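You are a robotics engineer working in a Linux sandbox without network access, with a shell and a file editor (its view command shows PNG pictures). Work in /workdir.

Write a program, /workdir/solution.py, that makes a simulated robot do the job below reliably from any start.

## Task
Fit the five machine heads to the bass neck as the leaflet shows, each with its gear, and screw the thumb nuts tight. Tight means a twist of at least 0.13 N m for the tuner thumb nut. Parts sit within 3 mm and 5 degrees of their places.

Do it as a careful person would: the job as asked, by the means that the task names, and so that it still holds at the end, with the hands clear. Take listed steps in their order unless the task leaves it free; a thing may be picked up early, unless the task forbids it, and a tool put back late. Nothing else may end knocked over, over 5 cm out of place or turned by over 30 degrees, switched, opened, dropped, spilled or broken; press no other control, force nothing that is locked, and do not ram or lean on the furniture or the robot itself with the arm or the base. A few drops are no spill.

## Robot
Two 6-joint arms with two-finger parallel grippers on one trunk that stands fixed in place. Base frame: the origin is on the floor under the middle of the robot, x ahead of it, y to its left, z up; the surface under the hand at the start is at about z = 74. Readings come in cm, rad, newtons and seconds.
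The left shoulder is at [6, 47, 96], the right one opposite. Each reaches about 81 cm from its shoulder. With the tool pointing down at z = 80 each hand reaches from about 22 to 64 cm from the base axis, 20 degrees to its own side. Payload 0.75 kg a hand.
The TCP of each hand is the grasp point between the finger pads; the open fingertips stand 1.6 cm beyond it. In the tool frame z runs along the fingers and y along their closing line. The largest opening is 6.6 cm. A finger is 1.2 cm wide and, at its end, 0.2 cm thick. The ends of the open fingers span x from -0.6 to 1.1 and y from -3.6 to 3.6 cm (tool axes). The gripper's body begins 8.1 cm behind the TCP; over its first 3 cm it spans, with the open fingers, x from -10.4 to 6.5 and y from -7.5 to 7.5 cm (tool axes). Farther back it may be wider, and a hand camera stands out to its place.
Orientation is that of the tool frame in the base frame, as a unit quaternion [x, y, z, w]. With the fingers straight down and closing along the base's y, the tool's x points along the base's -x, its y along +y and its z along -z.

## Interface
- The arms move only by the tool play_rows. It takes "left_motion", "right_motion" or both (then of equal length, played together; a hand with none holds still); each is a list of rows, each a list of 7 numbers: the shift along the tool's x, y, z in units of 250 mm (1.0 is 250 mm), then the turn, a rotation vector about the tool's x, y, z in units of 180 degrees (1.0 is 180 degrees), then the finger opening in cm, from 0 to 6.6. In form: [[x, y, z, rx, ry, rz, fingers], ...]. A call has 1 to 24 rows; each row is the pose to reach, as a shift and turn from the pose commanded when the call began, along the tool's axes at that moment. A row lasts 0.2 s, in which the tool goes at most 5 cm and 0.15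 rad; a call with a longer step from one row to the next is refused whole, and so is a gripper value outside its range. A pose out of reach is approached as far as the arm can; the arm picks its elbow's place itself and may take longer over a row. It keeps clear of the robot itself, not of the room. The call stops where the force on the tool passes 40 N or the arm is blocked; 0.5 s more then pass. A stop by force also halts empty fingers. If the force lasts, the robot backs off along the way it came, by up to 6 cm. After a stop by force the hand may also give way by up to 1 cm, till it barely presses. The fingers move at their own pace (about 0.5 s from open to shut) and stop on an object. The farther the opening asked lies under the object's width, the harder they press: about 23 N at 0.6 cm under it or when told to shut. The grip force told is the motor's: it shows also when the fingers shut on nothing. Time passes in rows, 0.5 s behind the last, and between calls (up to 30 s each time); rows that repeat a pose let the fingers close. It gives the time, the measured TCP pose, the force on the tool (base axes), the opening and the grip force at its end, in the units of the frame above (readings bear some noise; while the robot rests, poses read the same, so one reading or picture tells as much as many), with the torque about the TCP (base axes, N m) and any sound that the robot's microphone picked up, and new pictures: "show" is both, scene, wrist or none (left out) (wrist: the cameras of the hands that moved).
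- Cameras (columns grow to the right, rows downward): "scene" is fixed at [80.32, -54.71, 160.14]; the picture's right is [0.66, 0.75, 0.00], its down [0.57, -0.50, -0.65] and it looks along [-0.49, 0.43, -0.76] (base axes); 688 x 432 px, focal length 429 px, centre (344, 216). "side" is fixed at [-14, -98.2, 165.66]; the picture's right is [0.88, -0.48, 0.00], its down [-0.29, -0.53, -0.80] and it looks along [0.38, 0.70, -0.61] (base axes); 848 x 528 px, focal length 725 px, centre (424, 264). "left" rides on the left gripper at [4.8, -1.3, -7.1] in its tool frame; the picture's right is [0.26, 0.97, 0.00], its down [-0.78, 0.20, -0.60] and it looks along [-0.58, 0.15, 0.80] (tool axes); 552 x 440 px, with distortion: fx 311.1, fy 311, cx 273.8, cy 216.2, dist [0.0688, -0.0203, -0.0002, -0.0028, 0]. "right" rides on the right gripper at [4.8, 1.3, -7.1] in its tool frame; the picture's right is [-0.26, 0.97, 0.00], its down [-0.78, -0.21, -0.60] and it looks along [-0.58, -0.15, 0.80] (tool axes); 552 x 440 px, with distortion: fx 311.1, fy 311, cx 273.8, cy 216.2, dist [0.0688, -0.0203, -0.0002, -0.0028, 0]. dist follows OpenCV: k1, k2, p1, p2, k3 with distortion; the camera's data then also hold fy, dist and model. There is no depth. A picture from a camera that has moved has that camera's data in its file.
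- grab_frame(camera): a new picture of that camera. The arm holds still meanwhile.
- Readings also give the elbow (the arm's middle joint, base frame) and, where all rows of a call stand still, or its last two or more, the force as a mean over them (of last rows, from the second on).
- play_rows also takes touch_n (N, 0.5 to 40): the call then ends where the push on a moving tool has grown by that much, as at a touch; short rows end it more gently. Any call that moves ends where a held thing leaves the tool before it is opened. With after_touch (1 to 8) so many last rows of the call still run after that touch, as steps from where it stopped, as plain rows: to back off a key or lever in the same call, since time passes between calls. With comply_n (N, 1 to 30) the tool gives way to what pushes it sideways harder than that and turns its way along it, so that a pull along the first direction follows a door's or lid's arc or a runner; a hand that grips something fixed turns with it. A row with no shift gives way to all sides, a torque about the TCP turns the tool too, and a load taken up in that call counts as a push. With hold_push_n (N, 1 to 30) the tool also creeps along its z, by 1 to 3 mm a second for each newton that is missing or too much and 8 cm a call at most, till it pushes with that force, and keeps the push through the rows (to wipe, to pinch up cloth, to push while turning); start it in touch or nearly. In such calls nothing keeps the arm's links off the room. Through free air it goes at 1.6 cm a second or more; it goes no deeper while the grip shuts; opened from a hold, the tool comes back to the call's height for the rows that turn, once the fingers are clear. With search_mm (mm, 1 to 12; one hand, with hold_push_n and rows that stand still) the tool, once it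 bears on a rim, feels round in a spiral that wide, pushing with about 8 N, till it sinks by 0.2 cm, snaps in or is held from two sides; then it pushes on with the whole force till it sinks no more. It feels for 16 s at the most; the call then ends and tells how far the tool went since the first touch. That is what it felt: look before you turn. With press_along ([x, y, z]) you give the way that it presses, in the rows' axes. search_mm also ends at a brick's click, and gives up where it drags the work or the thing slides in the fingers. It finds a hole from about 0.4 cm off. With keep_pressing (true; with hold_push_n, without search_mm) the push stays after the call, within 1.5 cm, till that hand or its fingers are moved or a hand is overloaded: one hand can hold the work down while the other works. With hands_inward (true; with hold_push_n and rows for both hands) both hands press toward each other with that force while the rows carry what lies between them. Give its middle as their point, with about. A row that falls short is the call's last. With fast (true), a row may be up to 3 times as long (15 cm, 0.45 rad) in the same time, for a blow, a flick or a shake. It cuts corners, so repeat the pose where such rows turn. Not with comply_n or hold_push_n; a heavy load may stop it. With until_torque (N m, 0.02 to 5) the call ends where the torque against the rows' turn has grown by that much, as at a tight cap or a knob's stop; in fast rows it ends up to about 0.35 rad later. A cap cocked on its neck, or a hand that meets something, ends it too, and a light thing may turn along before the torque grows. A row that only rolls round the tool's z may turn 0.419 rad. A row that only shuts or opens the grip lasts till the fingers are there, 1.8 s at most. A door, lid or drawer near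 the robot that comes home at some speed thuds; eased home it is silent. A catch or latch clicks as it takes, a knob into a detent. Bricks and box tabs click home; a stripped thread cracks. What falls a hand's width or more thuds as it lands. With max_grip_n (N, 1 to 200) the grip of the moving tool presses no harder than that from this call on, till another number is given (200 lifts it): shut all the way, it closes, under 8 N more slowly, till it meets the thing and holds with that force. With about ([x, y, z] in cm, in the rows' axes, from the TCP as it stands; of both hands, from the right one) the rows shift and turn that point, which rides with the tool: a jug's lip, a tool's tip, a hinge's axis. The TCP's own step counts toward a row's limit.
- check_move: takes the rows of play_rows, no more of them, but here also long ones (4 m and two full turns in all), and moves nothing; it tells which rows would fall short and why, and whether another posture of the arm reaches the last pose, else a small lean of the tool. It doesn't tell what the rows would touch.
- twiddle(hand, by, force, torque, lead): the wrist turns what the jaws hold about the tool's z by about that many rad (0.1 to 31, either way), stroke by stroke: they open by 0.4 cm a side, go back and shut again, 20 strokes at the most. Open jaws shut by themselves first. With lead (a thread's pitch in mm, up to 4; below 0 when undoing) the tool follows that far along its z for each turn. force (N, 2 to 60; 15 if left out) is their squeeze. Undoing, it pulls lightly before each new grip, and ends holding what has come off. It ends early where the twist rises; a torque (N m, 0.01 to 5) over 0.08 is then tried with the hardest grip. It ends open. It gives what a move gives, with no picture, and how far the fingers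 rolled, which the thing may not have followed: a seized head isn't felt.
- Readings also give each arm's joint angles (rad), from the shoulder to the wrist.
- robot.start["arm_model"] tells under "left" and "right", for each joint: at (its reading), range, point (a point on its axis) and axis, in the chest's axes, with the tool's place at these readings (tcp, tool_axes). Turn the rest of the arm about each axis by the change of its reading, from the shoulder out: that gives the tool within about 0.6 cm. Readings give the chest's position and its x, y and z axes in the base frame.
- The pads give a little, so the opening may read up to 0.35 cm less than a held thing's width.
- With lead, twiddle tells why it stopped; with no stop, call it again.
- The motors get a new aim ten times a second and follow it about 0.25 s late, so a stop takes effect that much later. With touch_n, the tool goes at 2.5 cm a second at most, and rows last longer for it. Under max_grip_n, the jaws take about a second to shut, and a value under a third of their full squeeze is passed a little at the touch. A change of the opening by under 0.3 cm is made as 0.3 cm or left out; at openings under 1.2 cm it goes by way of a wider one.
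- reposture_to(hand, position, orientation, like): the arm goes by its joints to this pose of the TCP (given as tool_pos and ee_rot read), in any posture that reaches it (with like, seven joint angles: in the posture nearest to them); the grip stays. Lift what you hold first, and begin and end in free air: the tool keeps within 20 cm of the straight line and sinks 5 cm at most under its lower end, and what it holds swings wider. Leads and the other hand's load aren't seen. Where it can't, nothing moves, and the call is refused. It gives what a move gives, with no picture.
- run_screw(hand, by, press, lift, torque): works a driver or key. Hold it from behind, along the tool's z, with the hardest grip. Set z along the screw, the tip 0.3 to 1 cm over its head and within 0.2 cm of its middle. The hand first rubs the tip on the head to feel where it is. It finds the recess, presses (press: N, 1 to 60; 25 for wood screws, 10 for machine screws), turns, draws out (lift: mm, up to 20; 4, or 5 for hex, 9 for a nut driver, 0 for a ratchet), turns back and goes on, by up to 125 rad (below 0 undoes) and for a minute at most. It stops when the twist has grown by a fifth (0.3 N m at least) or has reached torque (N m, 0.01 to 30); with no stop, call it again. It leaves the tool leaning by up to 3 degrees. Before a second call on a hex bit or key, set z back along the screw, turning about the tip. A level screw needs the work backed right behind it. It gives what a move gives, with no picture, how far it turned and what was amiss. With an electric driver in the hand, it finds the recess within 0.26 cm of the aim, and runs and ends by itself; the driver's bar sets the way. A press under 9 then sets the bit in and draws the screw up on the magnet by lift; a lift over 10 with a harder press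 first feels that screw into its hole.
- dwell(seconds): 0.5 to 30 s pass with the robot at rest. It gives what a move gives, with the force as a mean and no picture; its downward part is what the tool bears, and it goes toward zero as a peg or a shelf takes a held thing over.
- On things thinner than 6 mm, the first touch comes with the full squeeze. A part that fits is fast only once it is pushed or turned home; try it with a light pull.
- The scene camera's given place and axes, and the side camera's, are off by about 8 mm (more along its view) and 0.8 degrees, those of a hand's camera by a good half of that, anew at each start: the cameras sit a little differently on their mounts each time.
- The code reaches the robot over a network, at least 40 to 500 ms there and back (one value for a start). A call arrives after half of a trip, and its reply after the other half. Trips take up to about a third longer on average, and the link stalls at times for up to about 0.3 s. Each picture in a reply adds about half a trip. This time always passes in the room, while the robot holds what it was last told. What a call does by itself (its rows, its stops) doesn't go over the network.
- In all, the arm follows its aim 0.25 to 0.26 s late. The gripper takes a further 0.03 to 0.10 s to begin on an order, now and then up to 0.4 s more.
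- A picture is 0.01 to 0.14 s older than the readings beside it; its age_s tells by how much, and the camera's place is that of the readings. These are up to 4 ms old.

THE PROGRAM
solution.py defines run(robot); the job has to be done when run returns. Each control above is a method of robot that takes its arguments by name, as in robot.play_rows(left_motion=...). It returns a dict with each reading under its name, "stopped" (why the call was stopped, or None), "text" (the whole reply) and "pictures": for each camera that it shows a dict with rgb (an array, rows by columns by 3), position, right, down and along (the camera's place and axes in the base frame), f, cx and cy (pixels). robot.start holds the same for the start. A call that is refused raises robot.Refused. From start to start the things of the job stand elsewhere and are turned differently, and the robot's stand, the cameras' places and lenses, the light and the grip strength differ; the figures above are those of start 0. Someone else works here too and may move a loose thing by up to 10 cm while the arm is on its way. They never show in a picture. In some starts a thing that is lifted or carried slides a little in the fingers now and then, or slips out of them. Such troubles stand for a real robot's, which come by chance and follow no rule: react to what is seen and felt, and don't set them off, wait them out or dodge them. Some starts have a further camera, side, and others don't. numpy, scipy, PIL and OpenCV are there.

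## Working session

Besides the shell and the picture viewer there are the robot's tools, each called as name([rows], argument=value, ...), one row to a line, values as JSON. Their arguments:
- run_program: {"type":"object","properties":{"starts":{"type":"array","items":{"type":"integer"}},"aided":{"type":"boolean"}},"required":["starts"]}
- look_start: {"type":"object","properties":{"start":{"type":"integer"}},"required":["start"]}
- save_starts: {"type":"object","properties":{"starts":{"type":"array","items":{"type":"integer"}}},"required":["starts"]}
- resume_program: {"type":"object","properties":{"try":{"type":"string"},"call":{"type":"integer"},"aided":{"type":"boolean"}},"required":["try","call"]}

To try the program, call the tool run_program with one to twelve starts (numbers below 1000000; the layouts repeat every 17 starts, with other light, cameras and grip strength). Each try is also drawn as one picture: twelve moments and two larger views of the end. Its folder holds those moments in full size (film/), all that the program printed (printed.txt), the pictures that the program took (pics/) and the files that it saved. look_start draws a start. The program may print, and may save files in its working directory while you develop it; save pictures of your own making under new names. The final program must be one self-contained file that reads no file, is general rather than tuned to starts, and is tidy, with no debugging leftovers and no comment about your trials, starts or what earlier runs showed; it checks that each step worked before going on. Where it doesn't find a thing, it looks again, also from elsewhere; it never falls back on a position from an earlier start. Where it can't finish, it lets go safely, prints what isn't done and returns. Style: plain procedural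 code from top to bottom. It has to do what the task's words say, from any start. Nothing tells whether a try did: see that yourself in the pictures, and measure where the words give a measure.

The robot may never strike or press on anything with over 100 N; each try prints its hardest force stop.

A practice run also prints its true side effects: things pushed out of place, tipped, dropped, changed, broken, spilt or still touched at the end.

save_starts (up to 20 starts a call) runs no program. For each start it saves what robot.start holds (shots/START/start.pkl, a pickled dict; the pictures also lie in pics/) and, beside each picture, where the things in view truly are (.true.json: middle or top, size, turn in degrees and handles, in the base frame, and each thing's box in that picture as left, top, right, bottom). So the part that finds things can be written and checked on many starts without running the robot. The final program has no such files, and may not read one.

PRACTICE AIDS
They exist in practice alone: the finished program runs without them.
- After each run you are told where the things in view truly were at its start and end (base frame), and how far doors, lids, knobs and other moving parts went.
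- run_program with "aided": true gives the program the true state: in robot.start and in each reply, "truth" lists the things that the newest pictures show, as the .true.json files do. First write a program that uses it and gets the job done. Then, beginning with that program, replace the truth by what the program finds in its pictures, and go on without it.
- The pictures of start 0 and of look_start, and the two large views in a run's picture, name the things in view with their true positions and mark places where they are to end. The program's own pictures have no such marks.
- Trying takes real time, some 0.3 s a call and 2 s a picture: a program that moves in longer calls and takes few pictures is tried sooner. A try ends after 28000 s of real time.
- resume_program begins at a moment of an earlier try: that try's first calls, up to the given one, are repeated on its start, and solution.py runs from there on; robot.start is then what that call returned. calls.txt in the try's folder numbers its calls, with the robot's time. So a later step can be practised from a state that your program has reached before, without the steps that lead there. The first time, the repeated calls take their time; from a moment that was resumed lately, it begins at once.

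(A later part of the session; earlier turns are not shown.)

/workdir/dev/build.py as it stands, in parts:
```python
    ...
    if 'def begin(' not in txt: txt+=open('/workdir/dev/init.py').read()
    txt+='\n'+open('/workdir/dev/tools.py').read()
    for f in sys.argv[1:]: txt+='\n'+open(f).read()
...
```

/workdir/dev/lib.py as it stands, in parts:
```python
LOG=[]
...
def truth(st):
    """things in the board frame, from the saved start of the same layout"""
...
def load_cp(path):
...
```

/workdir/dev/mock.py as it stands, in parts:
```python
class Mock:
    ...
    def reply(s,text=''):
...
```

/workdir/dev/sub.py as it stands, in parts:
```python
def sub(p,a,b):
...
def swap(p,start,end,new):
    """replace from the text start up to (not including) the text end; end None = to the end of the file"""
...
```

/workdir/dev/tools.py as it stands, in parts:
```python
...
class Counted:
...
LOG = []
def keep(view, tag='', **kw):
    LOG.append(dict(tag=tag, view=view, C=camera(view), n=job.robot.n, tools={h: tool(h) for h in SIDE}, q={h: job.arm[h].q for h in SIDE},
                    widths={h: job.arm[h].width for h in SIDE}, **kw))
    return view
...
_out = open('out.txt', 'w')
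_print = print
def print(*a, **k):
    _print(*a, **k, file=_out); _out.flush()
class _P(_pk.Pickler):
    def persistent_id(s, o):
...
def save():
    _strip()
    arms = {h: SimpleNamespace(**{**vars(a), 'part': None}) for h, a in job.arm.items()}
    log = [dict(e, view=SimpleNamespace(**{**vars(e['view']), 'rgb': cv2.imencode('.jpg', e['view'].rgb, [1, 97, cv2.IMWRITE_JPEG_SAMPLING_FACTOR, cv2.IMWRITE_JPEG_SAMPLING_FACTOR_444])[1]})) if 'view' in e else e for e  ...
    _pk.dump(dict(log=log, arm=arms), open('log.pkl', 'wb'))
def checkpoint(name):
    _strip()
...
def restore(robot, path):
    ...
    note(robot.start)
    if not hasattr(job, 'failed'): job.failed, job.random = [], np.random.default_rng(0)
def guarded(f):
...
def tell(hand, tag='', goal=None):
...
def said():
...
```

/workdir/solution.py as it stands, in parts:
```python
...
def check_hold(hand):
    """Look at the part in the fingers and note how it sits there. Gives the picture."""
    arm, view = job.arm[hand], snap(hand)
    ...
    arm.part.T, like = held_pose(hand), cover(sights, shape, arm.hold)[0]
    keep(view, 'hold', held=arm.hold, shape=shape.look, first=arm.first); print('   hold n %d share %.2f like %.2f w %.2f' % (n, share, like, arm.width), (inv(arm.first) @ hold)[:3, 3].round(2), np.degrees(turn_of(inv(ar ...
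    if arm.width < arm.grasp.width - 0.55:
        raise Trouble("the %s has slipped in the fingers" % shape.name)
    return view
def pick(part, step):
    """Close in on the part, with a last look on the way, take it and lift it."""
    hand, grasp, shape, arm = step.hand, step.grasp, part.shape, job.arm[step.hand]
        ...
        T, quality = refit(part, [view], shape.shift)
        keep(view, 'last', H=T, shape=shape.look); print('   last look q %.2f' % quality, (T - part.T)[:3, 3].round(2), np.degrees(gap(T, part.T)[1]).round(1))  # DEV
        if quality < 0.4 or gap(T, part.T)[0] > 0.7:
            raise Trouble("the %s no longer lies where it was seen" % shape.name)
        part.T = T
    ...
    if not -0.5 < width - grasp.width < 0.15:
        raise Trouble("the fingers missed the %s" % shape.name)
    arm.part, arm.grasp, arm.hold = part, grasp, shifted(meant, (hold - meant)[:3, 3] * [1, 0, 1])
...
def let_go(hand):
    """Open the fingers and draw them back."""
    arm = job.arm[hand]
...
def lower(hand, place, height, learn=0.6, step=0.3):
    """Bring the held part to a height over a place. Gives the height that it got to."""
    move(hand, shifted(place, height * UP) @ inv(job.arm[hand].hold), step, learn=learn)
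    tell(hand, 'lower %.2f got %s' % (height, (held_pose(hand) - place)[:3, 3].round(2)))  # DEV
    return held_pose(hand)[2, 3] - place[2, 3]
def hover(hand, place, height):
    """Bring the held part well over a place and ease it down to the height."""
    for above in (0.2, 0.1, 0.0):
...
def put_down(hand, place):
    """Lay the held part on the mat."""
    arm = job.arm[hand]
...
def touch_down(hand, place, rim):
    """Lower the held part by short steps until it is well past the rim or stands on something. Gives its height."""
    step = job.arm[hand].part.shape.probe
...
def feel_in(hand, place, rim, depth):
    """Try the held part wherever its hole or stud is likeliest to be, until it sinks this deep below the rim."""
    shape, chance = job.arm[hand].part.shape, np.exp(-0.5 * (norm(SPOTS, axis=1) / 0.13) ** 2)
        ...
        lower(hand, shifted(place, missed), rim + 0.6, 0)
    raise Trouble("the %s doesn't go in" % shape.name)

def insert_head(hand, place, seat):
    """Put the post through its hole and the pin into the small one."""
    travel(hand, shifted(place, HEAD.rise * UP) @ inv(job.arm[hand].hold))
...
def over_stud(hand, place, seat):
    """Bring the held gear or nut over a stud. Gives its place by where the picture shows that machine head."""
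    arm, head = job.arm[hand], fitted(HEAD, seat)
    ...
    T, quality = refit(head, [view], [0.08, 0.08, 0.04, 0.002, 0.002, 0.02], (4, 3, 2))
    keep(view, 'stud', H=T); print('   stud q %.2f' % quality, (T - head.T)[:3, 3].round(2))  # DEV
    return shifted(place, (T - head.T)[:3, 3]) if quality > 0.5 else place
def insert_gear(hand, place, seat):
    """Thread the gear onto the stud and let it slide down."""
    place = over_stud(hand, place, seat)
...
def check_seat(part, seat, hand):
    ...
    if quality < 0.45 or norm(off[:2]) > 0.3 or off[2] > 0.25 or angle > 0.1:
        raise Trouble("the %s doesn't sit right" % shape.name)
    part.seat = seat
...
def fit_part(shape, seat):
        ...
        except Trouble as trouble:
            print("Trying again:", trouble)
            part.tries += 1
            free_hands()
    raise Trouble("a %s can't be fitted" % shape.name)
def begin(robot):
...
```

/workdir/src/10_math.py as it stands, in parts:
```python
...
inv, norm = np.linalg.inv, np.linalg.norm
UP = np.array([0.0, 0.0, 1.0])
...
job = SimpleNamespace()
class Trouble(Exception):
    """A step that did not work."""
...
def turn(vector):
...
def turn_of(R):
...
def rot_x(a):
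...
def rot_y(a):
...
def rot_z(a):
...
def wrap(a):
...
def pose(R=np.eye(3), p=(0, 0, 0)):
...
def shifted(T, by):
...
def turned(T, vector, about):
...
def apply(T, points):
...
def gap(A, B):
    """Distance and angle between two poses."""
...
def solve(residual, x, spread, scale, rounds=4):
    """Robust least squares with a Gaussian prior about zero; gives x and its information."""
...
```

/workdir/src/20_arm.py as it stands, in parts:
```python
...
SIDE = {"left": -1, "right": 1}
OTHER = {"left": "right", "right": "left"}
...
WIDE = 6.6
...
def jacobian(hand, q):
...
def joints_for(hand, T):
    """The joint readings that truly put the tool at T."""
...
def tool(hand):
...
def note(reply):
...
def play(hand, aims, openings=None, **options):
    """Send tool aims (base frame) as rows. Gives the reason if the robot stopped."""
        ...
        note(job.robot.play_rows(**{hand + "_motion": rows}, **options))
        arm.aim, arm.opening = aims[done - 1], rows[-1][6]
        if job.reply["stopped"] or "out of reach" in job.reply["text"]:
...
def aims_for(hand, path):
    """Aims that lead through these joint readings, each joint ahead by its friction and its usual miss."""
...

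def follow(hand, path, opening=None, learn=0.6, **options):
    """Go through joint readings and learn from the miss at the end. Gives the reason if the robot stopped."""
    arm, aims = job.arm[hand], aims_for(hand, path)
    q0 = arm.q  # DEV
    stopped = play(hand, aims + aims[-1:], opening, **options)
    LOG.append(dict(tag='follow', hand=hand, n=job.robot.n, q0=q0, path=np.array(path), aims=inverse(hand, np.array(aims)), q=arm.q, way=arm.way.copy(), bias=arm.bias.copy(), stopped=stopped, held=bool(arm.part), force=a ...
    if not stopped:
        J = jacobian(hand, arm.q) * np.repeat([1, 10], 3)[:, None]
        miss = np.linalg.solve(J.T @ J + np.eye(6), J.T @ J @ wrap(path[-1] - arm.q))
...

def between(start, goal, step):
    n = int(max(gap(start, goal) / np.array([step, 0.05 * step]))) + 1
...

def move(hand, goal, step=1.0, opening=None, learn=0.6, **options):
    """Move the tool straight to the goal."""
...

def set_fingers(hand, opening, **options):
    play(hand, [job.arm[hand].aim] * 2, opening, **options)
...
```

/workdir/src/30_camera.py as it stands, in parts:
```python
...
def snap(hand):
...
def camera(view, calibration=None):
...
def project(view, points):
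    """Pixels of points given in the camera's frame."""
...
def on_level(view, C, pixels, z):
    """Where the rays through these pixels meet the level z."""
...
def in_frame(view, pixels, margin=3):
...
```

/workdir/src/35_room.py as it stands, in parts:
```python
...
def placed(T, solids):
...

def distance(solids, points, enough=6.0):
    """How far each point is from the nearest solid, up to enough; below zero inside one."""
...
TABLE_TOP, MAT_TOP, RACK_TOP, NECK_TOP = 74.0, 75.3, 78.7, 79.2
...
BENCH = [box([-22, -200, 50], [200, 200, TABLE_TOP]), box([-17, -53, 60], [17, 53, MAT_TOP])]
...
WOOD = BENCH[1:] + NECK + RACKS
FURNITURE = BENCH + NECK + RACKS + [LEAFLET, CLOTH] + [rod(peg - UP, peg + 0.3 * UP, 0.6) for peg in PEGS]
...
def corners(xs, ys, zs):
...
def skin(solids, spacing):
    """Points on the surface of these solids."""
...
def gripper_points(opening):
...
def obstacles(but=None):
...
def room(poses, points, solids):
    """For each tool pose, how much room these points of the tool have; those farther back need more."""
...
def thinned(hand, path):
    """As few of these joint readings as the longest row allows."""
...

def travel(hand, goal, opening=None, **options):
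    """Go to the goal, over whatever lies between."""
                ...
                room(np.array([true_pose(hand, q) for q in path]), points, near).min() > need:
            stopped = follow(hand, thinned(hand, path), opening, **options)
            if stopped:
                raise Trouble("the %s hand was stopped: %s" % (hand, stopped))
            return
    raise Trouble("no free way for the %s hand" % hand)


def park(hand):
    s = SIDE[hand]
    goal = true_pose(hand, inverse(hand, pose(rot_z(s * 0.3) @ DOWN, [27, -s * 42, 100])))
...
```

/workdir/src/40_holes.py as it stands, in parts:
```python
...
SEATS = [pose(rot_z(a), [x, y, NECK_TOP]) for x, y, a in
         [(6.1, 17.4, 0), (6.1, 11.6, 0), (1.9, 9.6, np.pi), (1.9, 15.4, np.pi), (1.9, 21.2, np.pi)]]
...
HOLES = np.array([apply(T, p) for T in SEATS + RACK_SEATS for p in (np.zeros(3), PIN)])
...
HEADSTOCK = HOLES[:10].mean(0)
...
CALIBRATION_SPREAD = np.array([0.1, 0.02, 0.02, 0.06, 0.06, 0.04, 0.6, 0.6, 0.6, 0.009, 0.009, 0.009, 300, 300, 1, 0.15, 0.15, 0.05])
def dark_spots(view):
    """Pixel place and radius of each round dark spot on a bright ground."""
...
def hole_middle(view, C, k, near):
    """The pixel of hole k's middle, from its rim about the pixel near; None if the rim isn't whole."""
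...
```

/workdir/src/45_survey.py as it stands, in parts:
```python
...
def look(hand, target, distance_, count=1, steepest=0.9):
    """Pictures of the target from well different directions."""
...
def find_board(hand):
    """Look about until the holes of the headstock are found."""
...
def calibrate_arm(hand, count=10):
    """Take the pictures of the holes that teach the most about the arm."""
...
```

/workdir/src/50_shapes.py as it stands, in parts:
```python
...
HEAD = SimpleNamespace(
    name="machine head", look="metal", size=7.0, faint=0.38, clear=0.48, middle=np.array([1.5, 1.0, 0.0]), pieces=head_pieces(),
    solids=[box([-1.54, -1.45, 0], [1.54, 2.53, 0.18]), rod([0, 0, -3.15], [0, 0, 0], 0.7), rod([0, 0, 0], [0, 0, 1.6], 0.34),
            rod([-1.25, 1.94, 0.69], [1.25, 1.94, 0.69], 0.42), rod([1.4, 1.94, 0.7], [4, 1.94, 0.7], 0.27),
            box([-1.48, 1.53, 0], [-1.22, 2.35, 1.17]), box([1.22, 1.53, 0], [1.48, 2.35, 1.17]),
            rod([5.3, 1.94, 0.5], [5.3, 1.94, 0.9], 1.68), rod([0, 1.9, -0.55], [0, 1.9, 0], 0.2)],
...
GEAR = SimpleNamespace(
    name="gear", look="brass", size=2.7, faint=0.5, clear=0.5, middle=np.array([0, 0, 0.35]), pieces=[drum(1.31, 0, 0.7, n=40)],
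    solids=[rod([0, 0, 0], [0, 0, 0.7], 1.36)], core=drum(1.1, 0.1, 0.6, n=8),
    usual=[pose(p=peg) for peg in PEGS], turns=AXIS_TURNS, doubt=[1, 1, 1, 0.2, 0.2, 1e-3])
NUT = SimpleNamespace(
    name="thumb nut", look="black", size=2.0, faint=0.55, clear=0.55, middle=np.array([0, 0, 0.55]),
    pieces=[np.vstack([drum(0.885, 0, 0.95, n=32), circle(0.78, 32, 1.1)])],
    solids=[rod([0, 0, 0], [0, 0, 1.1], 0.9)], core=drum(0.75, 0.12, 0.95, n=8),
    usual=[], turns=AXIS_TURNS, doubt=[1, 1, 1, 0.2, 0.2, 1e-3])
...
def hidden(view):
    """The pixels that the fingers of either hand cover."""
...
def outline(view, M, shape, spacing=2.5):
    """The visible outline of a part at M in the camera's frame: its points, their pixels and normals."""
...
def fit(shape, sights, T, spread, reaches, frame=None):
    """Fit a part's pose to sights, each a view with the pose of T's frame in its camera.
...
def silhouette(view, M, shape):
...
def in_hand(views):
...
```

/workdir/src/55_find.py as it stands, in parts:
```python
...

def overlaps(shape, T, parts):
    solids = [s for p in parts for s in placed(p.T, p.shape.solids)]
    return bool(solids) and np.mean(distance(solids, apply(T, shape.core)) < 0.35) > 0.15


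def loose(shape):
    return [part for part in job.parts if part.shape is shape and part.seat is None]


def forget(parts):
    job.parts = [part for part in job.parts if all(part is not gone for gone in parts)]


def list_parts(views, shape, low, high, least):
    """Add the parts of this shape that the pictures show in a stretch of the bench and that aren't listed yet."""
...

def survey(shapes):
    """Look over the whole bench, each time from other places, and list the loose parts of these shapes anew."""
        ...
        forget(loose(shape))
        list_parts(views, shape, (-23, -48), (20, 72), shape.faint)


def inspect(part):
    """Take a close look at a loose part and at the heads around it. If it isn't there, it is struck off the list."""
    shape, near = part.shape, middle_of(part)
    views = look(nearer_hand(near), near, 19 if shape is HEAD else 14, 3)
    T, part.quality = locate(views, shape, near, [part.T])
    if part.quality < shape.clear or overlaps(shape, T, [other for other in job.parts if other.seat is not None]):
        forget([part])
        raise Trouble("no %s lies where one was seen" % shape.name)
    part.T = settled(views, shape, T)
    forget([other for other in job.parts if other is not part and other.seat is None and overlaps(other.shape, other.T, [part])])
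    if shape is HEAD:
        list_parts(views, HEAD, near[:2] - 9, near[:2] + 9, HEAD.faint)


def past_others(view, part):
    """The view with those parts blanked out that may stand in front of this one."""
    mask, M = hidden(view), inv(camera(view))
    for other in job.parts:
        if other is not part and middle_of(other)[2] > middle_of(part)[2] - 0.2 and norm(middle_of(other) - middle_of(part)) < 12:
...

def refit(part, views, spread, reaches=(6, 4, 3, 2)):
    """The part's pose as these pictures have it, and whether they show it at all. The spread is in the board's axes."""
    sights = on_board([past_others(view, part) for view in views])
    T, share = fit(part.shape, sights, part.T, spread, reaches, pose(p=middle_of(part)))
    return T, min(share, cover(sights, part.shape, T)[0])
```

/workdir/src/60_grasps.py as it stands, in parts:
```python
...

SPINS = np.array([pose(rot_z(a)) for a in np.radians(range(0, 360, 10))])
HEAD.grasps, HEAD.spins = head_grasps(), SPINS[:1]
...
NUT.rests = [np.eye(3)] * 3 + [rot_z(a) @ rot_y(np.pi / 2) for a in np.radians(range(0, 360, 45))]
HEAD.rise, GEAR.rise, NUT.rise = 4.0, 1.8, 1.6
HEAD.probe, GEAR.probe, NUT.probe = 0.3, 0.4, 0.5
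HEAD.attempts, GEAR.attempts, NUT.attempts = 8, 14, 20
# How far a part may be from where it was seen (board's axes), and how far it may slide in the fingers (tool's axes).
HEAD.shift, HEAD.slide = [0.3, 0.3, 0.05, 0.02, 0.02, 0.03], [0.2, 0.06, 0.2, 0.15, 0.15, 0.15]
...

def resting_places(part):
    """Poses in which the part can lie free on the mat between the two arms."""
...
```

```bash
cd /workdir && cat > /tmp/ed.py <<'E'
exec(open('/workdir/dev/sub.py').read())
# ---- arm: a change of the opening may come before the move
sub('src/20_arm.py','''    arm, aims = job.arm[hand], aims_for(hand, path)
    q0 = arm.q  # DEV
    stopped = play(hand, aims + aims[-1:], opening, **options)
''','''    arm, aims = job.arm[hand], aims_for(hand, path)
    q0 = arm.q  # DEV
    waits = 0 if opening in (None, arm.opening) else 2
    stopped = play(hand, [arm.aim] * waits + aims + aims[-1:], opening, **options)
''')
sub('src/20_arm.py','''    """Go through joint readings and learn from the miss at the end. Gives the reason if the robot stopped."""''',
'''    """Set the fingers, go through joint readings and learn from the miss at the end."""''')
swap('src/20_arm.py','''    if not stopped:
        J =''','def between(','''    if stopped:
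        raise Trouble("the %s hand was stopped: %s" % (hand, stopped))
    J = jacobian(hand, arm.q) * np.repeat([1, 10], 3)[:, None]
    miss = np.linalg.solve(J.T @ J + np.eye(6), J.T @ J @ wrap(path[-1] - arm.q))
    arm.bias = np.clip(arm.bias + learn * miss, -0.04, 0.04)


''')
swap('src/20_arm.py','def move(','def set_fingers','''def move(hand, goal, step=1.0, learn=0.6):
    """Move the tool straight to the goal."""
    path = joints_for(hand, between(tool(hand), goal, step))
    if abs(np.diff(np.vstack([job.arm[hand].q, path]), axis=0)).max() > 1:
        raise Trouble("the %s arm can't go straight there" % hand)
    follow(hand, path, learn=learn)


''')
sub('src/20_arm.py','def follow(hand, path, opening=None, learn=0.6, **options):','def follow(hand, path, opening=None, learn=0.6):')
sub('src/20_arm.py','aims + aims[-1:], opening, **options)','aims + aims[-1:], opening)')
sub('src/20_arm.py','rows[-1][6]','float(openings[done - 1])')
sub('src/35_room.py','def travel(hand, goal, opening=None, **options):','def travel(hand, goal, opening=None):')
sub('src/35_room.py','''            stopped = follow(hand, thinned(hand, path), opening, **options)
            if stopped:
                raise Trouble("the %s hand was stopped: %s" % (hand, stopped))
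            return
''','''            return follow(hand, thinned(hand, path), opening)
''')
sub('src/35_room.py','def distance(','''def shrunk(solids, by):
    return [SimpleNamespace(T=s.T, half=s.half - by, round=s.round) for s in solids]


def distance(''')

# ---- finding
swap('src/55_find.py','def overlaps(','def loose(','''def overlaps(shape, T, parts):
    solids = [s for p in parts for s in placed(p.T, p.shape.solids)]
    return bool(solids) and np.mean(distance(solids, apply(T, shape.core)) < 0.35) > 0.15


def buried(shape, T):
    """Whether the pose is inside the wood, where no part can be."""
    return np.mean(distance(WOOD, apply(T, shape.core)) < -0.1) > 0.35


''')
swap('src/55_find.py','def list_parts(','def survey(','''def list_parts(views, shape, low, high):
    """Add the parts of this shape that the pictures show in a stretch of the bench; of too many, the clearest stay."""
    tried = []
    for _ in range(2):
        places = [p for p in candidates(views, shape, low, high) if all(norm(p - old) > 0.5 for old in tried)][:12]
        tried += places
        for T, quality in sorted([locate(views, shape, p) for p in places], key=lambda found: -found[1]):
            if quality > shape.faint and not overlaps(shape, T, job.parts) and not buried(shape, T):
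                job.parts.append(SimpleNamespace(shape=shape, T=T, quality=quality, seat=None, tries=0))
    wanted = len(SEATS) - sum(part.shape is shape and part.seat is not None for part in job.parts)
    forget(sorted(loose(shape), key=lambda part: -part.quality)[wanted + (shape is HEAD):])


''')
sub('src/55_find.py','list_parts(views, shape, (-23, -48), (20, 72), shape.faint)','list_parts(views, shape, (-23, -53), (21, 72))')
swap('src/55_find.py','def inspect(','def past_others','''def inspect(part):
    """Take a close look at a loose part and at the heads around it. If it isn't there, it is struck off the list."""
    shape, near = part.shape, middle_of(part)
    views = look(nearer_hand(near), near, 19 if shape is HEAD else 14, 3)
    T, part.quality = locate(views, shape, near, [part.T])
    alike = [other for other in job.parts if other.shape is shape and other is not part]
    [keep(v, 'inspect', shape=shape.look, **({} if T is None else {'H': T})) for v in views]  # DEV
    if part.quality < shape.clear or buried(shape, T) or overlaps(shape, T, [other for other in alike if other.seat is not None]):
        forget([part])
        list_parts(views, shape, near[:2] - 11, near[:2] + 11)
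        raise Trouble("no %s lies where one was seen" % shape.name)
    part.T = settled(views, shape, T)
    forget([other for other in alike if overlaps(shape, other.T, [part])])
    if shape is HEAD:
        list_parts(views, HEAD, near[:2] - 9, near[:2] + 9)


''')

# ---- grasps
swap('src/60_grasps.py','SPINS = np.array','LYING = ','''def nut_grasps():
    """The first kind serves to screw a nut on; the others get it out of a corner or turn it up."""
    middle = pose(p=NUT.middle)
    grasps = pinches("rim", middle, 0.35, [0], LEANS, 1.75, 0.575, 0.0)
    grasps += pinches("top", middle, -0.05, [0], LEANS[3:-3], 1.75, 0.35, 0.7)
    for tilt in (-0.22, 0.22):
        grasps += pinches("top", middle @ pose(rot_x(tilt)), 0.05, [0], LEANS[3:-3], 1.75, 0.35, 0.9)
    grasps += pinches("foot", middle @ pose(rot_x(np.pi)), 0.35, [0], LEANS[::2], 1.75, 0.575, 0.0)
    grasps += pinches("side", middle @ pose(rot_y(np.pi / 2)), 0.3, (0, 180), LEANS[8:-8], 1.75, 0.35, 0.2)
    return grasps + pinches("ends", middle @ pose(rot_y(np.pi / 2)), 0.3, (90, 270), LEANS[6:-6], 1.1, 0.45, 0.2)


SPINS = np.array([pose(rot_z(a)) for a in np.radians(range(0, 360, 10))])
HEAD.grasps, HEAD.spins = head_grasps(), SPINS[:1]
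GEAR.grasps, GEAR.spins = pinches("rim", pose(p=[0, 0, 0.35]), 0.25, [0], LEANS, 2.65, 0.5, 0.0), SPINS
NUT.grasps, NUT.spins = nut_grasps(), SPINS
''')
sub('src/60_grasps.py','''HEAD.rise, GEAR.rise, NUT.rise = 4.0, 1.8, 1.6
HEAD.probe, GEAR.probe, NUT.probe = 0.3, 0.4, 0.5
HEAD.attempts, GEAR.attempts, NUT.attempts = 8, 14, 20
''','''# How far each part needs room to rise, and how far it is lifted before it can be drawn back along the fingers.
HEAD.rise, GEAR.rise, NUT.rise = 4.0, 1.8, 1.6
HEAD.lift, GEAR.lift, NUT.lift = 4.0, 1.8, 0.4
''')
swap('src/60_grasps.py','def resting_places(',None,'''def cost_table(choices, places, spins, solids, rise):
    """The costs by place, by spin about the part's axis, and by choice of hand and grasp."""
    table = np.zeros((len(places) * len(spins), len(choices)))
    for hand in SIDE:
        own = [k for k, choice in enumerate(choices) if choice[0] == hand]
        if own and len(places):
            table[:, own] = grasp_costs(hand, [choices[k][1] for k in own], (places[:, None] @ spins).reshape(-1, 4, 4), solids, rise)
    return table.reshape(len(places), len(spins), len(choices))


def easiest(shape, choices, places, solids, rise):
    """For each place and each choice of hand and grasp: the least cost, and the part's pose spun to suit it."""
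    table = cost_table(choices, places, shape.spins, solids, rise)
    return table.min(1), places[:, None] @ shape.spins[table.argmin(1)]


NOTCH = np.radians(5)
STROKES = {3: 1.5, 4: 0.8, 5: 0.55, 6: 0.4, 9: 0.0}   # half a stroke's length in notches, and what its shortness costs


def strokes(choices, place, solids):
    """For each choice of hand and grasp, the best stroke about a stud: its cost, the nut's pose midway, half its length."""
    spins = np.array([pose(rot_z(a)) for a in np.arange(72) * NOTCH])
    fit_ = [k for k, (_, grasp) in enumerate(choices) if grasp.name == "rim"]
    table = np.full((len(spins), len(choices)), np.inf)
    table[:, fit_] = cost_table([choices[k] for k in fit_], place[None], spins, solids, NUT.rise)[0]
    costs = np.vstack([np.max([np.roll(table, k, 0) for k in range(-half, half + 1)], 0) + extra for half, extra in STROKES.items()])
    kind, spin = np.divmod(costs.argmin(0), len(spins))
    return costs.min(0), place @ spins[spin], np.array(list(STROKES))[kind] * NOTCH


def all_choices(shape):
    return [(hand, grasp) for hand in SIDE for grasp in shape.grasps]


def resting_places(part):
    """Poses in which the part can lie free on the mat between the two arms."""
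    shape, solids, places = part.shape, obstacles(part)[len(BENCH):], []
    spots = corners((-12, -9), range(4, 29, 6), [0]) if shape is HEAD else corners((-13.5, -10.5), range(-8, 23, 6), [0])
    for spot in spots:
        for R in shape.rests:
            low = (np.vstack(shape.pieces) @ R[2]).min()
            places.append(pose(R, (spot - R @ shape.middle) * [1, 1, 0] + (MAT_TOP - low) * UP))
    places = np.array(places)
    points = skin(shape.solids, 1.0) @ np.swapaxes(places[:, :3, :3], 1, 2) + places[:, None, :3, 3]
    places = places[(distance(solids, points).min(1) > (1.2 if shape is HEAD else 2.5)) & (points[..., 0].min(1) > -16.5)]
    return job.random.permutation(places)[:60 if shape is HEAD else 16]


def pick_costs(part, choices, solids):
    """What it costs to take the part where it lies. Grasps that failed there cost more, and tight ones come last."""
    for give in (0, 0.2, 0.4):
        near = solids[:len(BENCH)] + shrunk(solids[len(BENCH):], give)
        costs, poses = (row[0] for row in easiest(part.shape, choices, part.T[None], near, part.shape.rise))
        if np.isfinite(costs).any():
            break
    for k, (hand, grasp) in enumerate(choices):
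        costs[k] += sum(0.7 * (gap(T, poses[k] @ grasp.T) < np.array([2, 0.35])).all() for other, T in job.failed if other == hand)
    return costs + 3 * give, poses


def plan(part, goal):
    """The next move of a part toward its goal: straight there, or to a place on the mat that serves better.

    With no goal, any place on the mat will do. Gives the hand, the grasp, the part's pose before and after as the
    grasp has them, and whether that is the goal.
    """
    shape, solids, choices = part.shape, obstacles(part), all_choices(part.shape)
    first = pick_costs(part, choices, solids)
    if goal is None:
        last = np.full(len(choices), np.inf), first[1]
    elif shape is NUT:
        last = strokes(choices, goal, solids)
    else:
        last = [row[0] for row in easiest(shape, choices, goal[None], solids, shape.rise)]
    table, poses = np.array([first[0], last[0]]), np.array([first[1], last[1]])
    if table.sum(0).min() > table[1].min() + 1.2 or goal is None:
        usable = [np.argsort(row + job.random.uniform(0, 1.5, len(row)))[:min(np.isfinite(row).sum(), 110 if shape is HEAD else 30)] for row in table]
        chosen = np.unique(np.concatenate([*usable, [table.sum(0).argmin()]]))
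        choices = [choices[k] for k in chosen]
        more = easiest(shape, choices, shifted(resting_places(part), 0.1 * UP), solids, 3)
        table, poses = np.vstack([table[:, chosen], more[0]]), np.vstack([poses[:, chosen], shifted(more[1], -0.1 * UP)])
    to_go = np.r_[np.inf, 0, 30 - poses[2:, 0, 2, 2]]
    for _ in range(3):
        onward = (table + to_go[:, None]).min(0)
        to_go[2:] = np.minimum(to_go[2:], 0.6 + (table[2:] + onward).min(1))
    total = table[0] + table + to_go[:, None]
    place, k = np.unravel_index(total.argmin(), total.shape)
    if not np.isfinite(total[place, k]):
        raise Trouble("no hand can get hold of the %s" % shape.name)
    return SimpleNamespace(hand=choices[k][0], grasp=choices[k][1], start=poses[0, k], end=poses[place, k], last=place == 1,
                           cost=total[place, k])
''')
E
python3 /tmp/ed.py
cat > src/65_handle.py <<'E'


# ---------------------------------------------------------------- picking up and putting down

PINCH = pose(p=TIP - 0.4 * UP)


def held_pose(hand):
    return tool(hand) @ job.arm[hand].hold


def check_hold(hand):
    """Look at the part in the fingers and note how it sits there. Gives the picture."""
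    arm, view = job.arm[hand], snap(hand)
    shape, sights = arm.part.shape, in_hand([view])
    if arm.width < max(arm.grasp.width - 0.6, 0.25):
        raise Trouble("the %s has slipped in the fingers" % shape.name)
    fits = [fit(shape, sights, arm.hold, shape.slide, (4, 3, 2), PINCH)]
    if shape is HEAD and fits[0][1] < 0.7:
        tipped = [turned(arm.hold, [0, a, 0], PINCH[:3, 3]) for a in np.linspace(-1, 1, 9)]
        fits += [fit(shape, sights, T, shape.slide, (10, 8, 6, 4, 3, 2), PINCH) for T in tipped]
    hold, share = max(fits, key=lambda found: found[1] * cover(sights, shape, found[0])[0])
    n = len(outline(view, sights[0][1] @ hold, shape)[0])
    if n > 100 and share > 0.5:
        arm.hold = hold
    arm.part.T = held_pose(hand)
    keep(view, 'hold', held=arm.hold, shape=shape.look, first=arm.first); print('   hold n %d share %.2f like %.2f w %.2f' % (n, share, cover(sights, shape, arm.hold)[0], arm.width), (inv(arm.first) @ hold)[:3, 3].round(2), np.degrees(turn_of(inv(arm.first) @ hold)).round(1))  # DEV
    if shape is HEAD and share <= 0.5:
        raise Trouble("the %s has turned in the fingers" % shape.name)
    return view


def actual_grasp(hand):
    arm = job.arm[hand]
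    return SimpleNamespace(**{**vars(arm.grasp), "T": inv(arm.hold)})


def check_reach(hand, place):
    """Make sure that the part, as it now sits in the fingers, can still be brought to its place."""
    arm = job.arm[hand]
    solids = BENCH + shrunk(obstacles()[len(BENCH):], 0.15)
    if gap(arm.hold, inv(arm.grasp.T))[1] > 0.1 and \
            np.isinf(grasp_costs(hand, [actual_grasp(hand)], shifted(place, 0.2 * UP)[None], solids, arm.part.shape.rise)[0, 0]):
        raise Trouble("the %s sits too crooked in the fingers" % arm.part.shape.name)


def pick(part, step):
    """Close in on the part, with a last look on the way, take it and lift it."""
    hand, grasp, shape, arm = step.hand, step.grasp, part.shape, job.arm[step.hand]
    part.T = step.start
    job.failed.append((hand, part.T @ grasp.T))
    park(OTHER[hand])
    travel(hand, backed(part.T @ grasp.T, 3), grasp.opening)
    for back in (2.0, 1.2):
        view = snap(hand)
        T, quality = refit(part, [view], shape.shift)
        keep(view, 'last', H=T, shape=shape.look); print('   last look q %.2f' % quality, (T - part.T)[:3, 3].round(2), np.degrees(gap(T, part.T)[1]).round(1))  # DEV
        if quality < 0.4 or gap(T, part.T)[0] > 0.7:
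            raise Trouble("the %s no longer lies where it was seen" % shape.name)
        part.T = T
        move(hand, backed(part.T @ grasp.T, back), 0.5)
    for back in (0.5, 0.0):
        move(hand, backed(part.T @ grasp.T, back), 0.3)
    tell(hand, 'at part', part.T @ grasp.T)  # DEV
    hold, meant = inv(tool(hand)) @ part.T, inv(grasp.T)
    width = set_fingers(hand, 0)
    tell(hand, 'shut', part.T @ grasp.T)  # DEV
    if not -0.5 < width - grasp.width < 0.15:
        raise Trouble("the fingers missed the %s" % shape.name)
    arm.part, arm.grasp, arm.origin = part, grasp, part.T
    arm.hold = shifted(meant, (hold - meant)[:3, 3] * [1, 0, 1])
    arm.first = arm.hold  # DEV
    move(hand, shifted(tool(hand), shape.lift * UP), 0.5)
    if shape.lift < shape.rise:
        move(hand, backed(tool(hand), 2.5), 0.5)
    check_hold(hand)
    job.failed.pop()


def let_go(hand):
    """Open the fingers and draw them back."""
    arm = job.arm[hand]
    arm.part.T, arm.part = held_pose(hand), None
    set_fingers(hand, arm.grasp.opening)
    move(hand, backed(tool(hand), 3), 0.6)


def lower(hand, place, height, learn=0.6, step=0.3):
    """Bring the held part to a height over a place. Gives the height that it got to."""
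    move(hand, shifted(place, height * UP) @ inv(job.arm[hand].hold), step, learn)
    tell(hand, 'lower %.2f got %s' % (height, (held_pose(hand) - place)[:3, 3].round(2)))  # DEV
    return held_pose(hand)[2, 3] - place[2, 3]


def hover(hand, place, height):
    """Bring the held part well over a place and ease it down to the height."""
    for above in (0.2, 0.1, 0.0):
        lower(hand, place, height + above)
        if norm((held_pose(hand) - place)[:3, 3] - (height + above) * UP) < 0.1:
            break


def carry(hand, place, height):
    """Take the held part to a height over its place, and look how it sits in the fingers there."""
    check_reach(hand, place)
    travel(hand, shifted(place, height * UP) @ inv(job.arm[hand].hold))
    check_hold(hand)
    check_reach(hand, place)


def put_down(hand, place):
    """Lay the held part on the mat."""
    carry(hand, place, 3)
    lower(hand, place, 0.8, step=0.6)
    lower(hand, place, 0.0, 0)
    let_go(hand)


# ---------------------------------------------------------------- fitting the parts

# The step by which each part is lowered to feel for its hole or stud, and at how many spots it is tried.
HEAD.probe, GEAR.probe, NUT.probe = 0.3, 0.4, 0.5
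HEAD.attempts, GEAR.attempts, NUT.attempts = 8, 14, 20
SPOTS = corners(np.arange(-15, 16) * 0.03, np.arange(-15, 16) * 0.03, [0])


def fitted(shape, seat):
    return next((part for part in job.parts if part.shape is shape and part.seat == seat), None)


def touch_down(hand, place, rim):
    """Lower the held part by short steps until it is well past the rim or stands on something. Gives its height."""
    step = job.arm[hand].part.shape.probe
    hover(hand, place, rim + 0.2)
    height = lower(hand, place, rim + 0.1 - step, 0)
    for _ in range(5):
        if height < rim - 0.33:
            break
        before, height = height, lower(hand, place, max(height - step, rim - 0.25 - step), 0)
        if before - height < 0.04:
            break
    return height


def feel_in(hand, place, rim, depth):
    """Try the held part wherever its hole or stud is likeliest to be, until it sinks this deep below the rim."""
    shape, chance = job.arm[hand].part.shape, np.exp(-0.5 * (norm(SPOTS, axis=1) / 0.13) ** 2)
    for attempt in range(shape.attempts):
        there = shifted(place, SPOTS[ndimage.gaussian_filter(chance.reshape(31, 31), 3).argmax()])
        if attempt and shape is HEAD:
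            check_hold(hand)
            check_reach(hand, place)
        if touch_down(hand, there, rim) < rim - depth:
            print('IN', shape.name, 'after', attempt, (held_pose(hand) - place)[:3, 3].round(2))  # DEV
            return there
        missed = (held_pose(hand) - place)[:3, 3] * [1, 1, 0]
        chance *= 1 - 0.9 * np.exp(-0.5 * (norm(SPOTS - missed, axis=1) / 0.08) ** 2)
        lower(hand, shifted(place, missed), rim + 0.6, 0)
    raise Trouble("the %s doesn't go in" % shape.name)


def find_neck(view):
    """Note how far the neck has shifted in its rests, from the holes that this picture shows past the parts."""
    C, arm, shifts = camera(view), job.arm[view.hand], []
    covered = hidden(view).copy()
    for part in job.parts:
        if part.seat is not None or part is arm.part:
            covered |= silhouette(view, inv(C) @ part.T, part.shape)
    covered, spots = cv2.dilate(covered, np.ones((7, 7), np.uint8)), dark_spots(view)[:, :2]
    for k, hole in enumerate(HOLES[:10]):
        pixel = project(view, apply(inv(C), hole + job.neck))
        if in_frame(view, pixel, 10) and not covered[int(pixel[1]), int(pixel[0])]:
            pixel = min([pixel, *spots], key=lambda spot: norm(spot - pixel) or 12)
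            for _ in range(2):
                pixel = None if pixel is None else hole_middle(view, C, k, pixel)
            if pixel is not None:
                shifts.append(on_level(view, C, pixel, NECK_TOP)[0] - hole)
    print('   holes', np.round(shifts, 2).tolist())  # DEV
    job.neck = np.median(shifts, 0) if shifts else job.neck


def insert_head(hand, place, seat):
    """Put the post through its hole and the pin into the small one."""
    carry(hand, place, HEAD.rise)
    lower(hand, place, 3.8)
    find_neck(check_hold(hand))
    place = shifted(SEATS[seat], job.neck)
    place = feel_in(hand, place, 3.1, 0.33)
    for height in (1.7, 0.8):
        lower(hand, place, height, 0.3)
    for yaw in (0, 0.05, -0.05, 0.1, -0.1):
        if lower(hand, place @ pose(rot_z(yaw)), -0.2 - 3 * abs(yaw), 0, 0.15) < 0.22:
            break
    let_go(hand)


def find_stud(view, seat):
    """The foot of a machine head's stud, as this picture has it."""
    head = fitted(HEAD, seat)
    T, quality = refit(head, [view], [0.12, 0.12, 0.04, 0.002, 0.002, 0.02], (6, 4, 3, 2))
    keep(view, 'stud', H=T); print('   stud q %.2f' % quality, (T - head.T)[:3, 3].round(2))  # DEV
    return (T if quality > 0.45 else head.T)[:3, 3]


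def over_stud(hand, place, seat):
    """Bring the held gear or nut over a stud. Gives its place by where the picture shows that machine head."""
    rise = job.arm[hand].part.shape.rise
    carry(hand, place, rise)
    lower(hand, place, rise - 0.2)
    return shifted(place, find_stud(check_hold(hand), seat) - fitted(HEAD, seat).T[:3, 3])


def insert_gear(hand, place, seat):
    """Thread the gear onto the stud and let it slide down."""
    feel_in(hand, over_stud(hand, place, seat), 0.5, 0.28)
    let_go(hand)
E
cat > src/70_screw.py <<'E'


# ---------------------------------------------------------------- screwing a thumb nut

FLAT = np.pi / 4      # a nut has eight flats and settles between the fingers on a pair of them
THREAD = 49           # flats from the tip of the stud to the gear
GRIP_LEVEL = 1.05     # the fingers work as on a nut this far over the headstock
PRESS = 0.15          # and aim this much lower while they turn it


def swing(hand, midway, grasp, first, last, height=0.0, opening=None, learn=0.0):
    """Turn the hand about the upright axis of a nut, from one angle to another."""
    angles = np.linspace(first, last, int(abs(last - first) / 0.135) + 2)[1:]
    poses = np.array([shifted(midway, height * UP) @ pose(rot_z(a)) for a in angles]) @ grasp.T
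    follow(hand, joints_for(hand, poses), opening, learn)


def twist(hand, midway):
    """The torque about a nut's axis that the hand feels against screwing it on."""
    arm = job.arm[hand]
    return arm.moment[2] + np.cross((tool(hand) - midway)[:3, 3] / 100, arm.force)[2]


def stroke(hand, midway, grasp, half):
    """Go back with open fingers, grip the nut and turn it on. Gives the twist at the end."""
    arm = job.arm[hand]
    swing(hand, midway, grasp, -half, half, 0, grasp.opening, 0.5)
    free = (tool(hand) @ inv(grasp.T) - midway)[:3, 3]  # DEV
    swing(hand, midway, grasp, half, -half, -PRESS, 0)
    print('   stroke %d twist %.3f Mz %.3f w %.2f g %.0f F %s free %s at %s lag %.0f %s' % (job.robot.n, twist(hand, midway), arm.moment[2], arm.width, job.reply[hand + '_grip_force'], arm.force, free.round(2), (tool(hand) @ inv(grasp.T) - midway)[:3, 3].round(2), 1000 * turn_of(arm.read[:3, :3] @ arm.aim[:3, :3].T)[2], said()[:200] if 'heard' in said() or 'crack' in said() else ''))  # DEV
    if arm.width < 1.2:
        raise Trouble("the thumb nut has left its stud")
    return twist(hand, midway)


def flats_per(half):
    return round(2 * half / FLAT)


def insert_nut(hand, place, seat):
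    """Set the nut on the tip of the stud, turn it back until its thread can take, and give it a first turn."""
    arm, grasp = job.arm[hand], job.arm[hand].grasp
    half = strokes([(hand, grasp)], place, obstacles())[2][0]
    place = over_stud(hand, place, seat)
    beside = shifted(place, 0.35 * tool(hand)[:3, 1] * [1, 1, 0])
    rim = touch_down(hand, beside, 0.14)
    lower(hand, beside, rim + 0.6, 0)
    feel_in(hand, place, rim, 0.085)
    midway = pose(place[:3, :3], held_pose(hand)[:3, 3])
    swing(hand, midway, actual_grasp(hand), 0, half, -PRESS)
    swing(hand, midway, actual_grasp(hand), half, -half, -PRESS - 0.05)
    tell(hand, 'first turn, half %.2f rim %.2f' % (half, rim))  # DEV
    arm.part.T, arm.part = held_pose(hand), None
    midway[2, 3] = NECK_TOP + GRIP_LEVEL + 0.2
    for _ in range(8 // flats_per(half) - 1):
        stroke(hand, midway, grasp, half)
    set_fingers(hand, grasp.opening)
    move(hand, backed(tool(hand), 3), 0.6)


def tighten(nut, seat):
    """Run a nut down its stud, and go on until the hardest grip slips on it again and again."""
    choices, place = all_choices(NUT), pose(p=[*fitted(HEAD, seat).T[:2, 3], NECK_TOP + GRIP_LEVEL])
    costs, middles, halves = strokes(choices, shifted(place, 0.2 * UP), obstacles(nut))
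    k = np.argmin(costs + [sum(0.7 for other, tried in nut.worked if other == hand and gap(tried.T, grasp.T)[1] < 0.2) for hand, grasp in choices])
    if np.isinf(costs[k]):
        raise Trouble("no hand can turn the thumb nut")
    (hand, grasp), midway, half = choices[k], shifted(middles[k], -0.2 * UP), halves[k]
    print('TIGHTEN', job.robot.n, seat, hand, 'lean', np.degrees(np.arcsin(grasp.T[2, 0])).round(), 'half %.2f cost %.2f' % (half, costs[k]))  # DEV
    nut.worked.append(choices[k])
    park(OTHER[hand])
    travel(hand, backed(midway @ grasp.T, 3), grasp.opening)
    move(hand, backed(midway @ grasp.T, 2.2), 0.5)
    midway[:2, 3] = find_stud(snap(hand), seat)[:2]
    for back in (1.2, 0.5, 0.0):
        move(hand, backed(midway @ grasp.T, back), 0.4)
    swing(hand, midway, grasp, 0, half, learn=0.5)
    swing(hand, midway, grasp, half, -half)
    idle, twists = twist(hand, midway), []
    print('   idle %.3f' % idle)  # DEV
    for _ in range((THREAD + 6) // flats_per(half)):
        twists.append(stroke(hand, midway, grasp, half))
    set_fingers(hand, grasp.opening)
    move(hand, backed(tool(hand), 3), 0.6)
    return hand
E
cat > src/80_job.py <<'E'


# ---------------------------------------------------------------- the job

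# Height over the headstock at which each part ends, and at which the fingers bring it.
HEAD.level, HEAD.release, HEAD.insert = 0.0, 0.0, insert_head
GEAR.level, GEAR.release, GEAR.insert = 0.17, 1.0, insert_gear
NUT.level, NUT.release, NUT.insert = 0.87, 1.36, insert_nut


def seat_pose(shape, seat, height):
    base = shifted(SEATS[seat], job.neck) if shape is HEAD else pose(p=[*fitted(HEAD, seat).T[:2, 3], NECK_TOP])
    return shifted(base, height * UP)


def sits(part, seat, height):
    """Whether a part is on this seat, and at most this much higher than it is to end."""
    goal = seat_pose(part.shape, seat, part.shape.level)
    off = middle_of(part) - apply(goal, part.shape.middle)
    square = gap(part.T, goal)[1] < 0.12 if part.shape is HEAD else abs(part.T[2, 2]) > 0.95
    return square and norm(off[:2]) < 0.45 and -0.4 < off[2] < height


def take_as_fitted(part, seat):
    goal = seat_pose(part.shape, seat, part.shape.level)
    yaw = turn_of(inv(goal) @ part.T)[2]
    part.T = pose(goal[:3, :3] @ rot_z(yaw), [*part.T[:2, 3], goal[2, 3]]) if part.shape is HEAD else goal
    part.seat, part.worked, part.tight = seat, [], False


def check_seat(part, seat, hand, height):
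    """Look from two sides whether a part is on its seat, at most this much too high."""
    shape, goal = part.shape, seat_pose(part.shape, seat, part.shape.level)
    views = look(hand, apply(goal, shape.middle), 16 if shape is HEAD else 13, 2)
    tilt = 0.05 if shape is HEAD else 0.02
    seen = SimpleNamespace(shape=shape, T=shifted(goal, 0.25 * UP))
    seen.T, quality = refit(part, views, [0.3, 0.3, 0.5, tilt, tilt, tilt], (10, 8, 6, 4, 3, 2), seen.T)
    [keep(v, 'seat', H=seen.T, shape=shape.look) for v in views]; print('SEAT', shape.name, seat, (seen.T - goal)[:3, 3].round(2), np.degrees(turn_of(inv(goal) @ seen.T)).round(1), 'q %.2f' % quality)  # DEV
    part.T = seen.T if quality > 0.45 else part.T
    return quality > 0.45 and sits(part, seat, height)


def lay_aside(hand):
    """Put the held part down on the mat, as nearly as it can rest there, or else back where it lay."""
    arm = job.arm[hand]
    move(hand, shifted(tool(hand), max(NECK_TOP + 1.5 + arm.part.shape.rise - held_pose(hand)[2, 3], 0.1) * UP))
    places = resting_places(arm.part)
    costs, poses = easiest(arm.part.shape, [(hand, actual_grasp(hand))], shifted(places, 0.2 * UP), obstacles(), 3)
    place = poses[costs.argmin(), 0] if np.isfinite(costs).any() else shifted(arm.origin, 0.2 * UP)
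    travel(hand, shifted(place, 3 * UP) @ inv(arm.hold))
    lower(hand, place, 0.0, 0, 0.4)
    let_go(hand)


def free_hands():
    """After a mishap: lay down what a hand still holds, look for what it has lost, and draw the hands back."""
    for hand, arm in job.arm.items():
        if arm.part and arm.width > 0.25:
            lay_aside(hand)
        lost, arm.part = arm.part, None
        below = np.array([*apply(tool(hand), TIP)[:2], MAT_TOP + 2])
        if lost:
            forget([lost])
        if room(tool(hand)[None], gripper_points(arm.width), obstacles())[0] < 1:
            set_fingers(hand, min(max(arm.opening, arm.width + 1), WIDE))
            move(hand, backed(tool(hand), 3), 0.6)
        if lost:
            list_parts(look(hand, below, 25, 3), lost.shape, below[:2] - 13, below[:2] + 13)


def recover(trouble):
    print("Trying again:", trouble)
    for _ in range(3):
        try:
            return free_hands()
        except Trouble as further:
            print("And then:", further)
    raise Trouble("the hands can't be freed")


def clear_headstock():
    """Move the nuts away that the fitted machine heads would put out of reach."""
    heads = [solid for seat in SEATS for solid in placed(seat, HEAD.solids)]
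    for nut in loose(NUT):
        if distance(heads, middle_of(nut), 9) < 9:
            now, later = (pick_costs(nut, all_choices(NUT), FURNITURE + more)[0].min() for more in ([], heads))
            print('CLEAR?', middle_of(nut).round(1), now, later)  # DEV
            if later > max(now + 0.3, 1.2):
                try:
                    inspect(nut)
                    step = plan(nut, None)
                    pick(nut, step)
                    put_down(step.hand, step.end)
                except Trouble as trouble:
                    recover(trouble)


def bring(part, seat):
    """Take a loose part to a seat, by way of the mat if it needs another grasp."""
    shape = part.shape
    for _ in range(5):
        inspect(part)
        for free in range(len(SEATS)):
            if not fitted(shape, free) and sits(part, free, 0.25 if shape is not NUT else 0.75):
                return take_as_fitted(part, free)
        step = plan(part, seat_pose(shape, seat, shape.release))
        print('PLAN', job.robot.n, 't%.0f' % job.reply['clock'], shape.name, seat, step.hand, step.grasp.name, np.degrees(np.arcsin(step.grasp.T[2, 0] if step.grasp.name != 'post' else 0)).round(), step.start[:3, 3].round(1), 'tilt', np.degrees(np.arccos(step.start[2, 2].clip(-1, 1))).round(), step.end[:3, 3].round(1), step.cost.round(2), 'q %.2f' % part.quality)  # DEV
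        pick(part, step)
        if step.last:
            shape.insert(step.hand, step.end, seat)
            if not check_seat(part, seat, step.hand, 0.25 if shape is not NUT else 0.75):
                raise Trouble("the %s doesn't sit right" % shape.name)
            return take_as_fitted(part, seat)
        put_down(step.hand, step.end)


def fit_part(shape, seat):
    """Get one part onto a seat."""
    for _ in range(14):
        if all(part.tries > 2 for part in loose(shape)):
            survey([shape])
        if loose(shape):
            part = min(loose(shape), key=lambda p: norm(middle_of(p) - HEADSTOCK) + 15 * p.tries)
            try:
                bring(part, seat)
            except Trouble as trouble:
                part.tries += 1
                recover(trouble)
        if fitted(shape, seat):
            return
    raise Trouble("a %s can't be fitted" % shape.name)


def fit_nut(seat):
    """Get a nut onto a stud and screw it tight."""
    for _ in range(5):
        if not fitted(NUT, seat):
            fit_part(NUT, seat)
        nut = fitted(NUT, seat)
        try:
            nut.tight = check_seat(nut, seat, tighten(nut, seat), 0.28)
        except Trouble as trouble:
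            recover(trouble)
        if nut.tight:
            return take_as_fitted(nut, seat)
        if not check_seat(nut, seat, nearer_hand(middle_of(nut)), 0.75):
            nut.seat = None
    raise Trouble("a thumb nut can't be screwed tight")


def begin(robot):
    job.robot, job.random = robot, np.random.default_rng(0)
    job.parts, job.failed, job.tight, job.surveys, job.neck = [], [], set(), 0, np.zeros(3)
    job.arm = {hand: SimpleNamespace(calibration=np.r_[np.zeros(12), 46.0, -14.0, np.zeros(4)], views=[], casts=[np.zeros(3)],
                                     opening=WIDE, way=np.zeros(6), bias=np.zeros(6), part=None, hold=None,
                                     information=np.diag(CALIBRATION_SPREAD ** -2.0)) for hand in SIDE}
    note(robot.start)
    for arm in job.arm.values():
        arm.aim = arm.read


def get_ready():
    """Calibrate both arms on the board and list the parts."""
    for hand in SIDE:
        park(OTHER[hand])
        find_board(hand)
        calibrate_arm(hand)
        if not job.arm[OTHER[hand]].views:
            job.arm[OTHER[hand]].calibration[12:15] = job.arm[hand].calibration[12:15]
    survey([HEAD, GEAR, NUT])
    for a in job.arm.values(): a.views = a.views[:1]  # DEV
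    [print(p.shape.name, middle_of(p).round(1), round(p.quality, 2)) for p in job.parts]  # DEV


def assemble():
    clear_headstock()
    for shape in (HEAD, GEAR):
        for seat in range(len(SEATS)):
            if not fitted(shape, seat):
                fit_part(shape, seat)
        checkpoint(shape.look)  # DEV
    for seat in range(len(SEATS)):
        fit_nut(seat)
        job.tight.add(seat)
        checkpoint('nut%d' % seat)  # DEV


def run(robot):
    begin(robot)
    try:
        get_ready()
        checkpoint('over')  # DEV
        assemble()
    except (Trouble, robot.Refused) as trouble:
        print("Giving up:", trouble)
    for step in (free_hands, lambda: park("left"), lambda: park("right")):
        try:
            step()
        except (Trouble, robot.Refused) as trouble:
            print("While clearing the hands:", trouble)
    for seat in range(len(SEATS)):
        missing = [shape.name for shape in (HEAD, GEAR, NUT) if not fitted(shape, seat)]
        if seat not in job.tight:
            print("Not done at hole %d: %s" % (seat + 1, "no " + ", ".join(missing) if missing else "the thumb nut isn't tight"))
    if len(job.tight) == len(SEATS):
        print("All five machine heads are on, each with its gear and a tight thumb nut.")
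E
cat > /tmp/ed.py <<'E'
exec(open('/workdir/dev/sub.py').read())
sub('src/55_find.py','def refit(part, views, spread, reaches=(6, 4, 3, 2)):','def refit(part, views, spread, reaches=(6, 4, 3, 2), start=None):')
sub('src/55_find.py','''    T, share = fit(part.shape, sights, part.T, spread, reaches, pose(p=middle_of(part)))''','''    T = part.T if start is None else start
    T, share = fit(part.shape, sights, T, spread, reaches, pose(p=apply(T, part.shape.middle)))''')
sub('src/80_job.py','''    seen = SimpleNamespace(shape=shape, T=shifted(goal, 0.25 * UP))
    seen.T, quality = refit(part, views, [0.3, 0.3, 0.5, tilt, tilt, tilt], (10, 8, 6, 4, 3, 2), seen.T)
    [keep(v, 'seat', H=seen.T, shape=shape.look) for v in views]; print('SEAT', shape.name, seat, (seen.T - goal)[:3, 3].round(2), np.degrees(turn_of(inv(goal) @ seen.T)).round(1), 'q %.2f' % quality)  # DEV
    part.T = seen.T if quality > 0.45 else part.T
''','''    T, quality = refit(part, views, [0.3, 0.3, 0.5, tilt, tilt, tilt], (10, 8, 6, 4, 3, 2), shifted(goal, 0.25 * UP))
    [keep(v, 'seat', H=T, shape=shape.look) for v in views]; print('SEAT', shape.name, seat, (T - goal)[:3, 3].round(2), np.degrees(turn_of(inv(goal) @ T)).round(1), 'q %.2f' % quality)  # DEV
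    part.T = T if quality > 0.45 else part.T
''')
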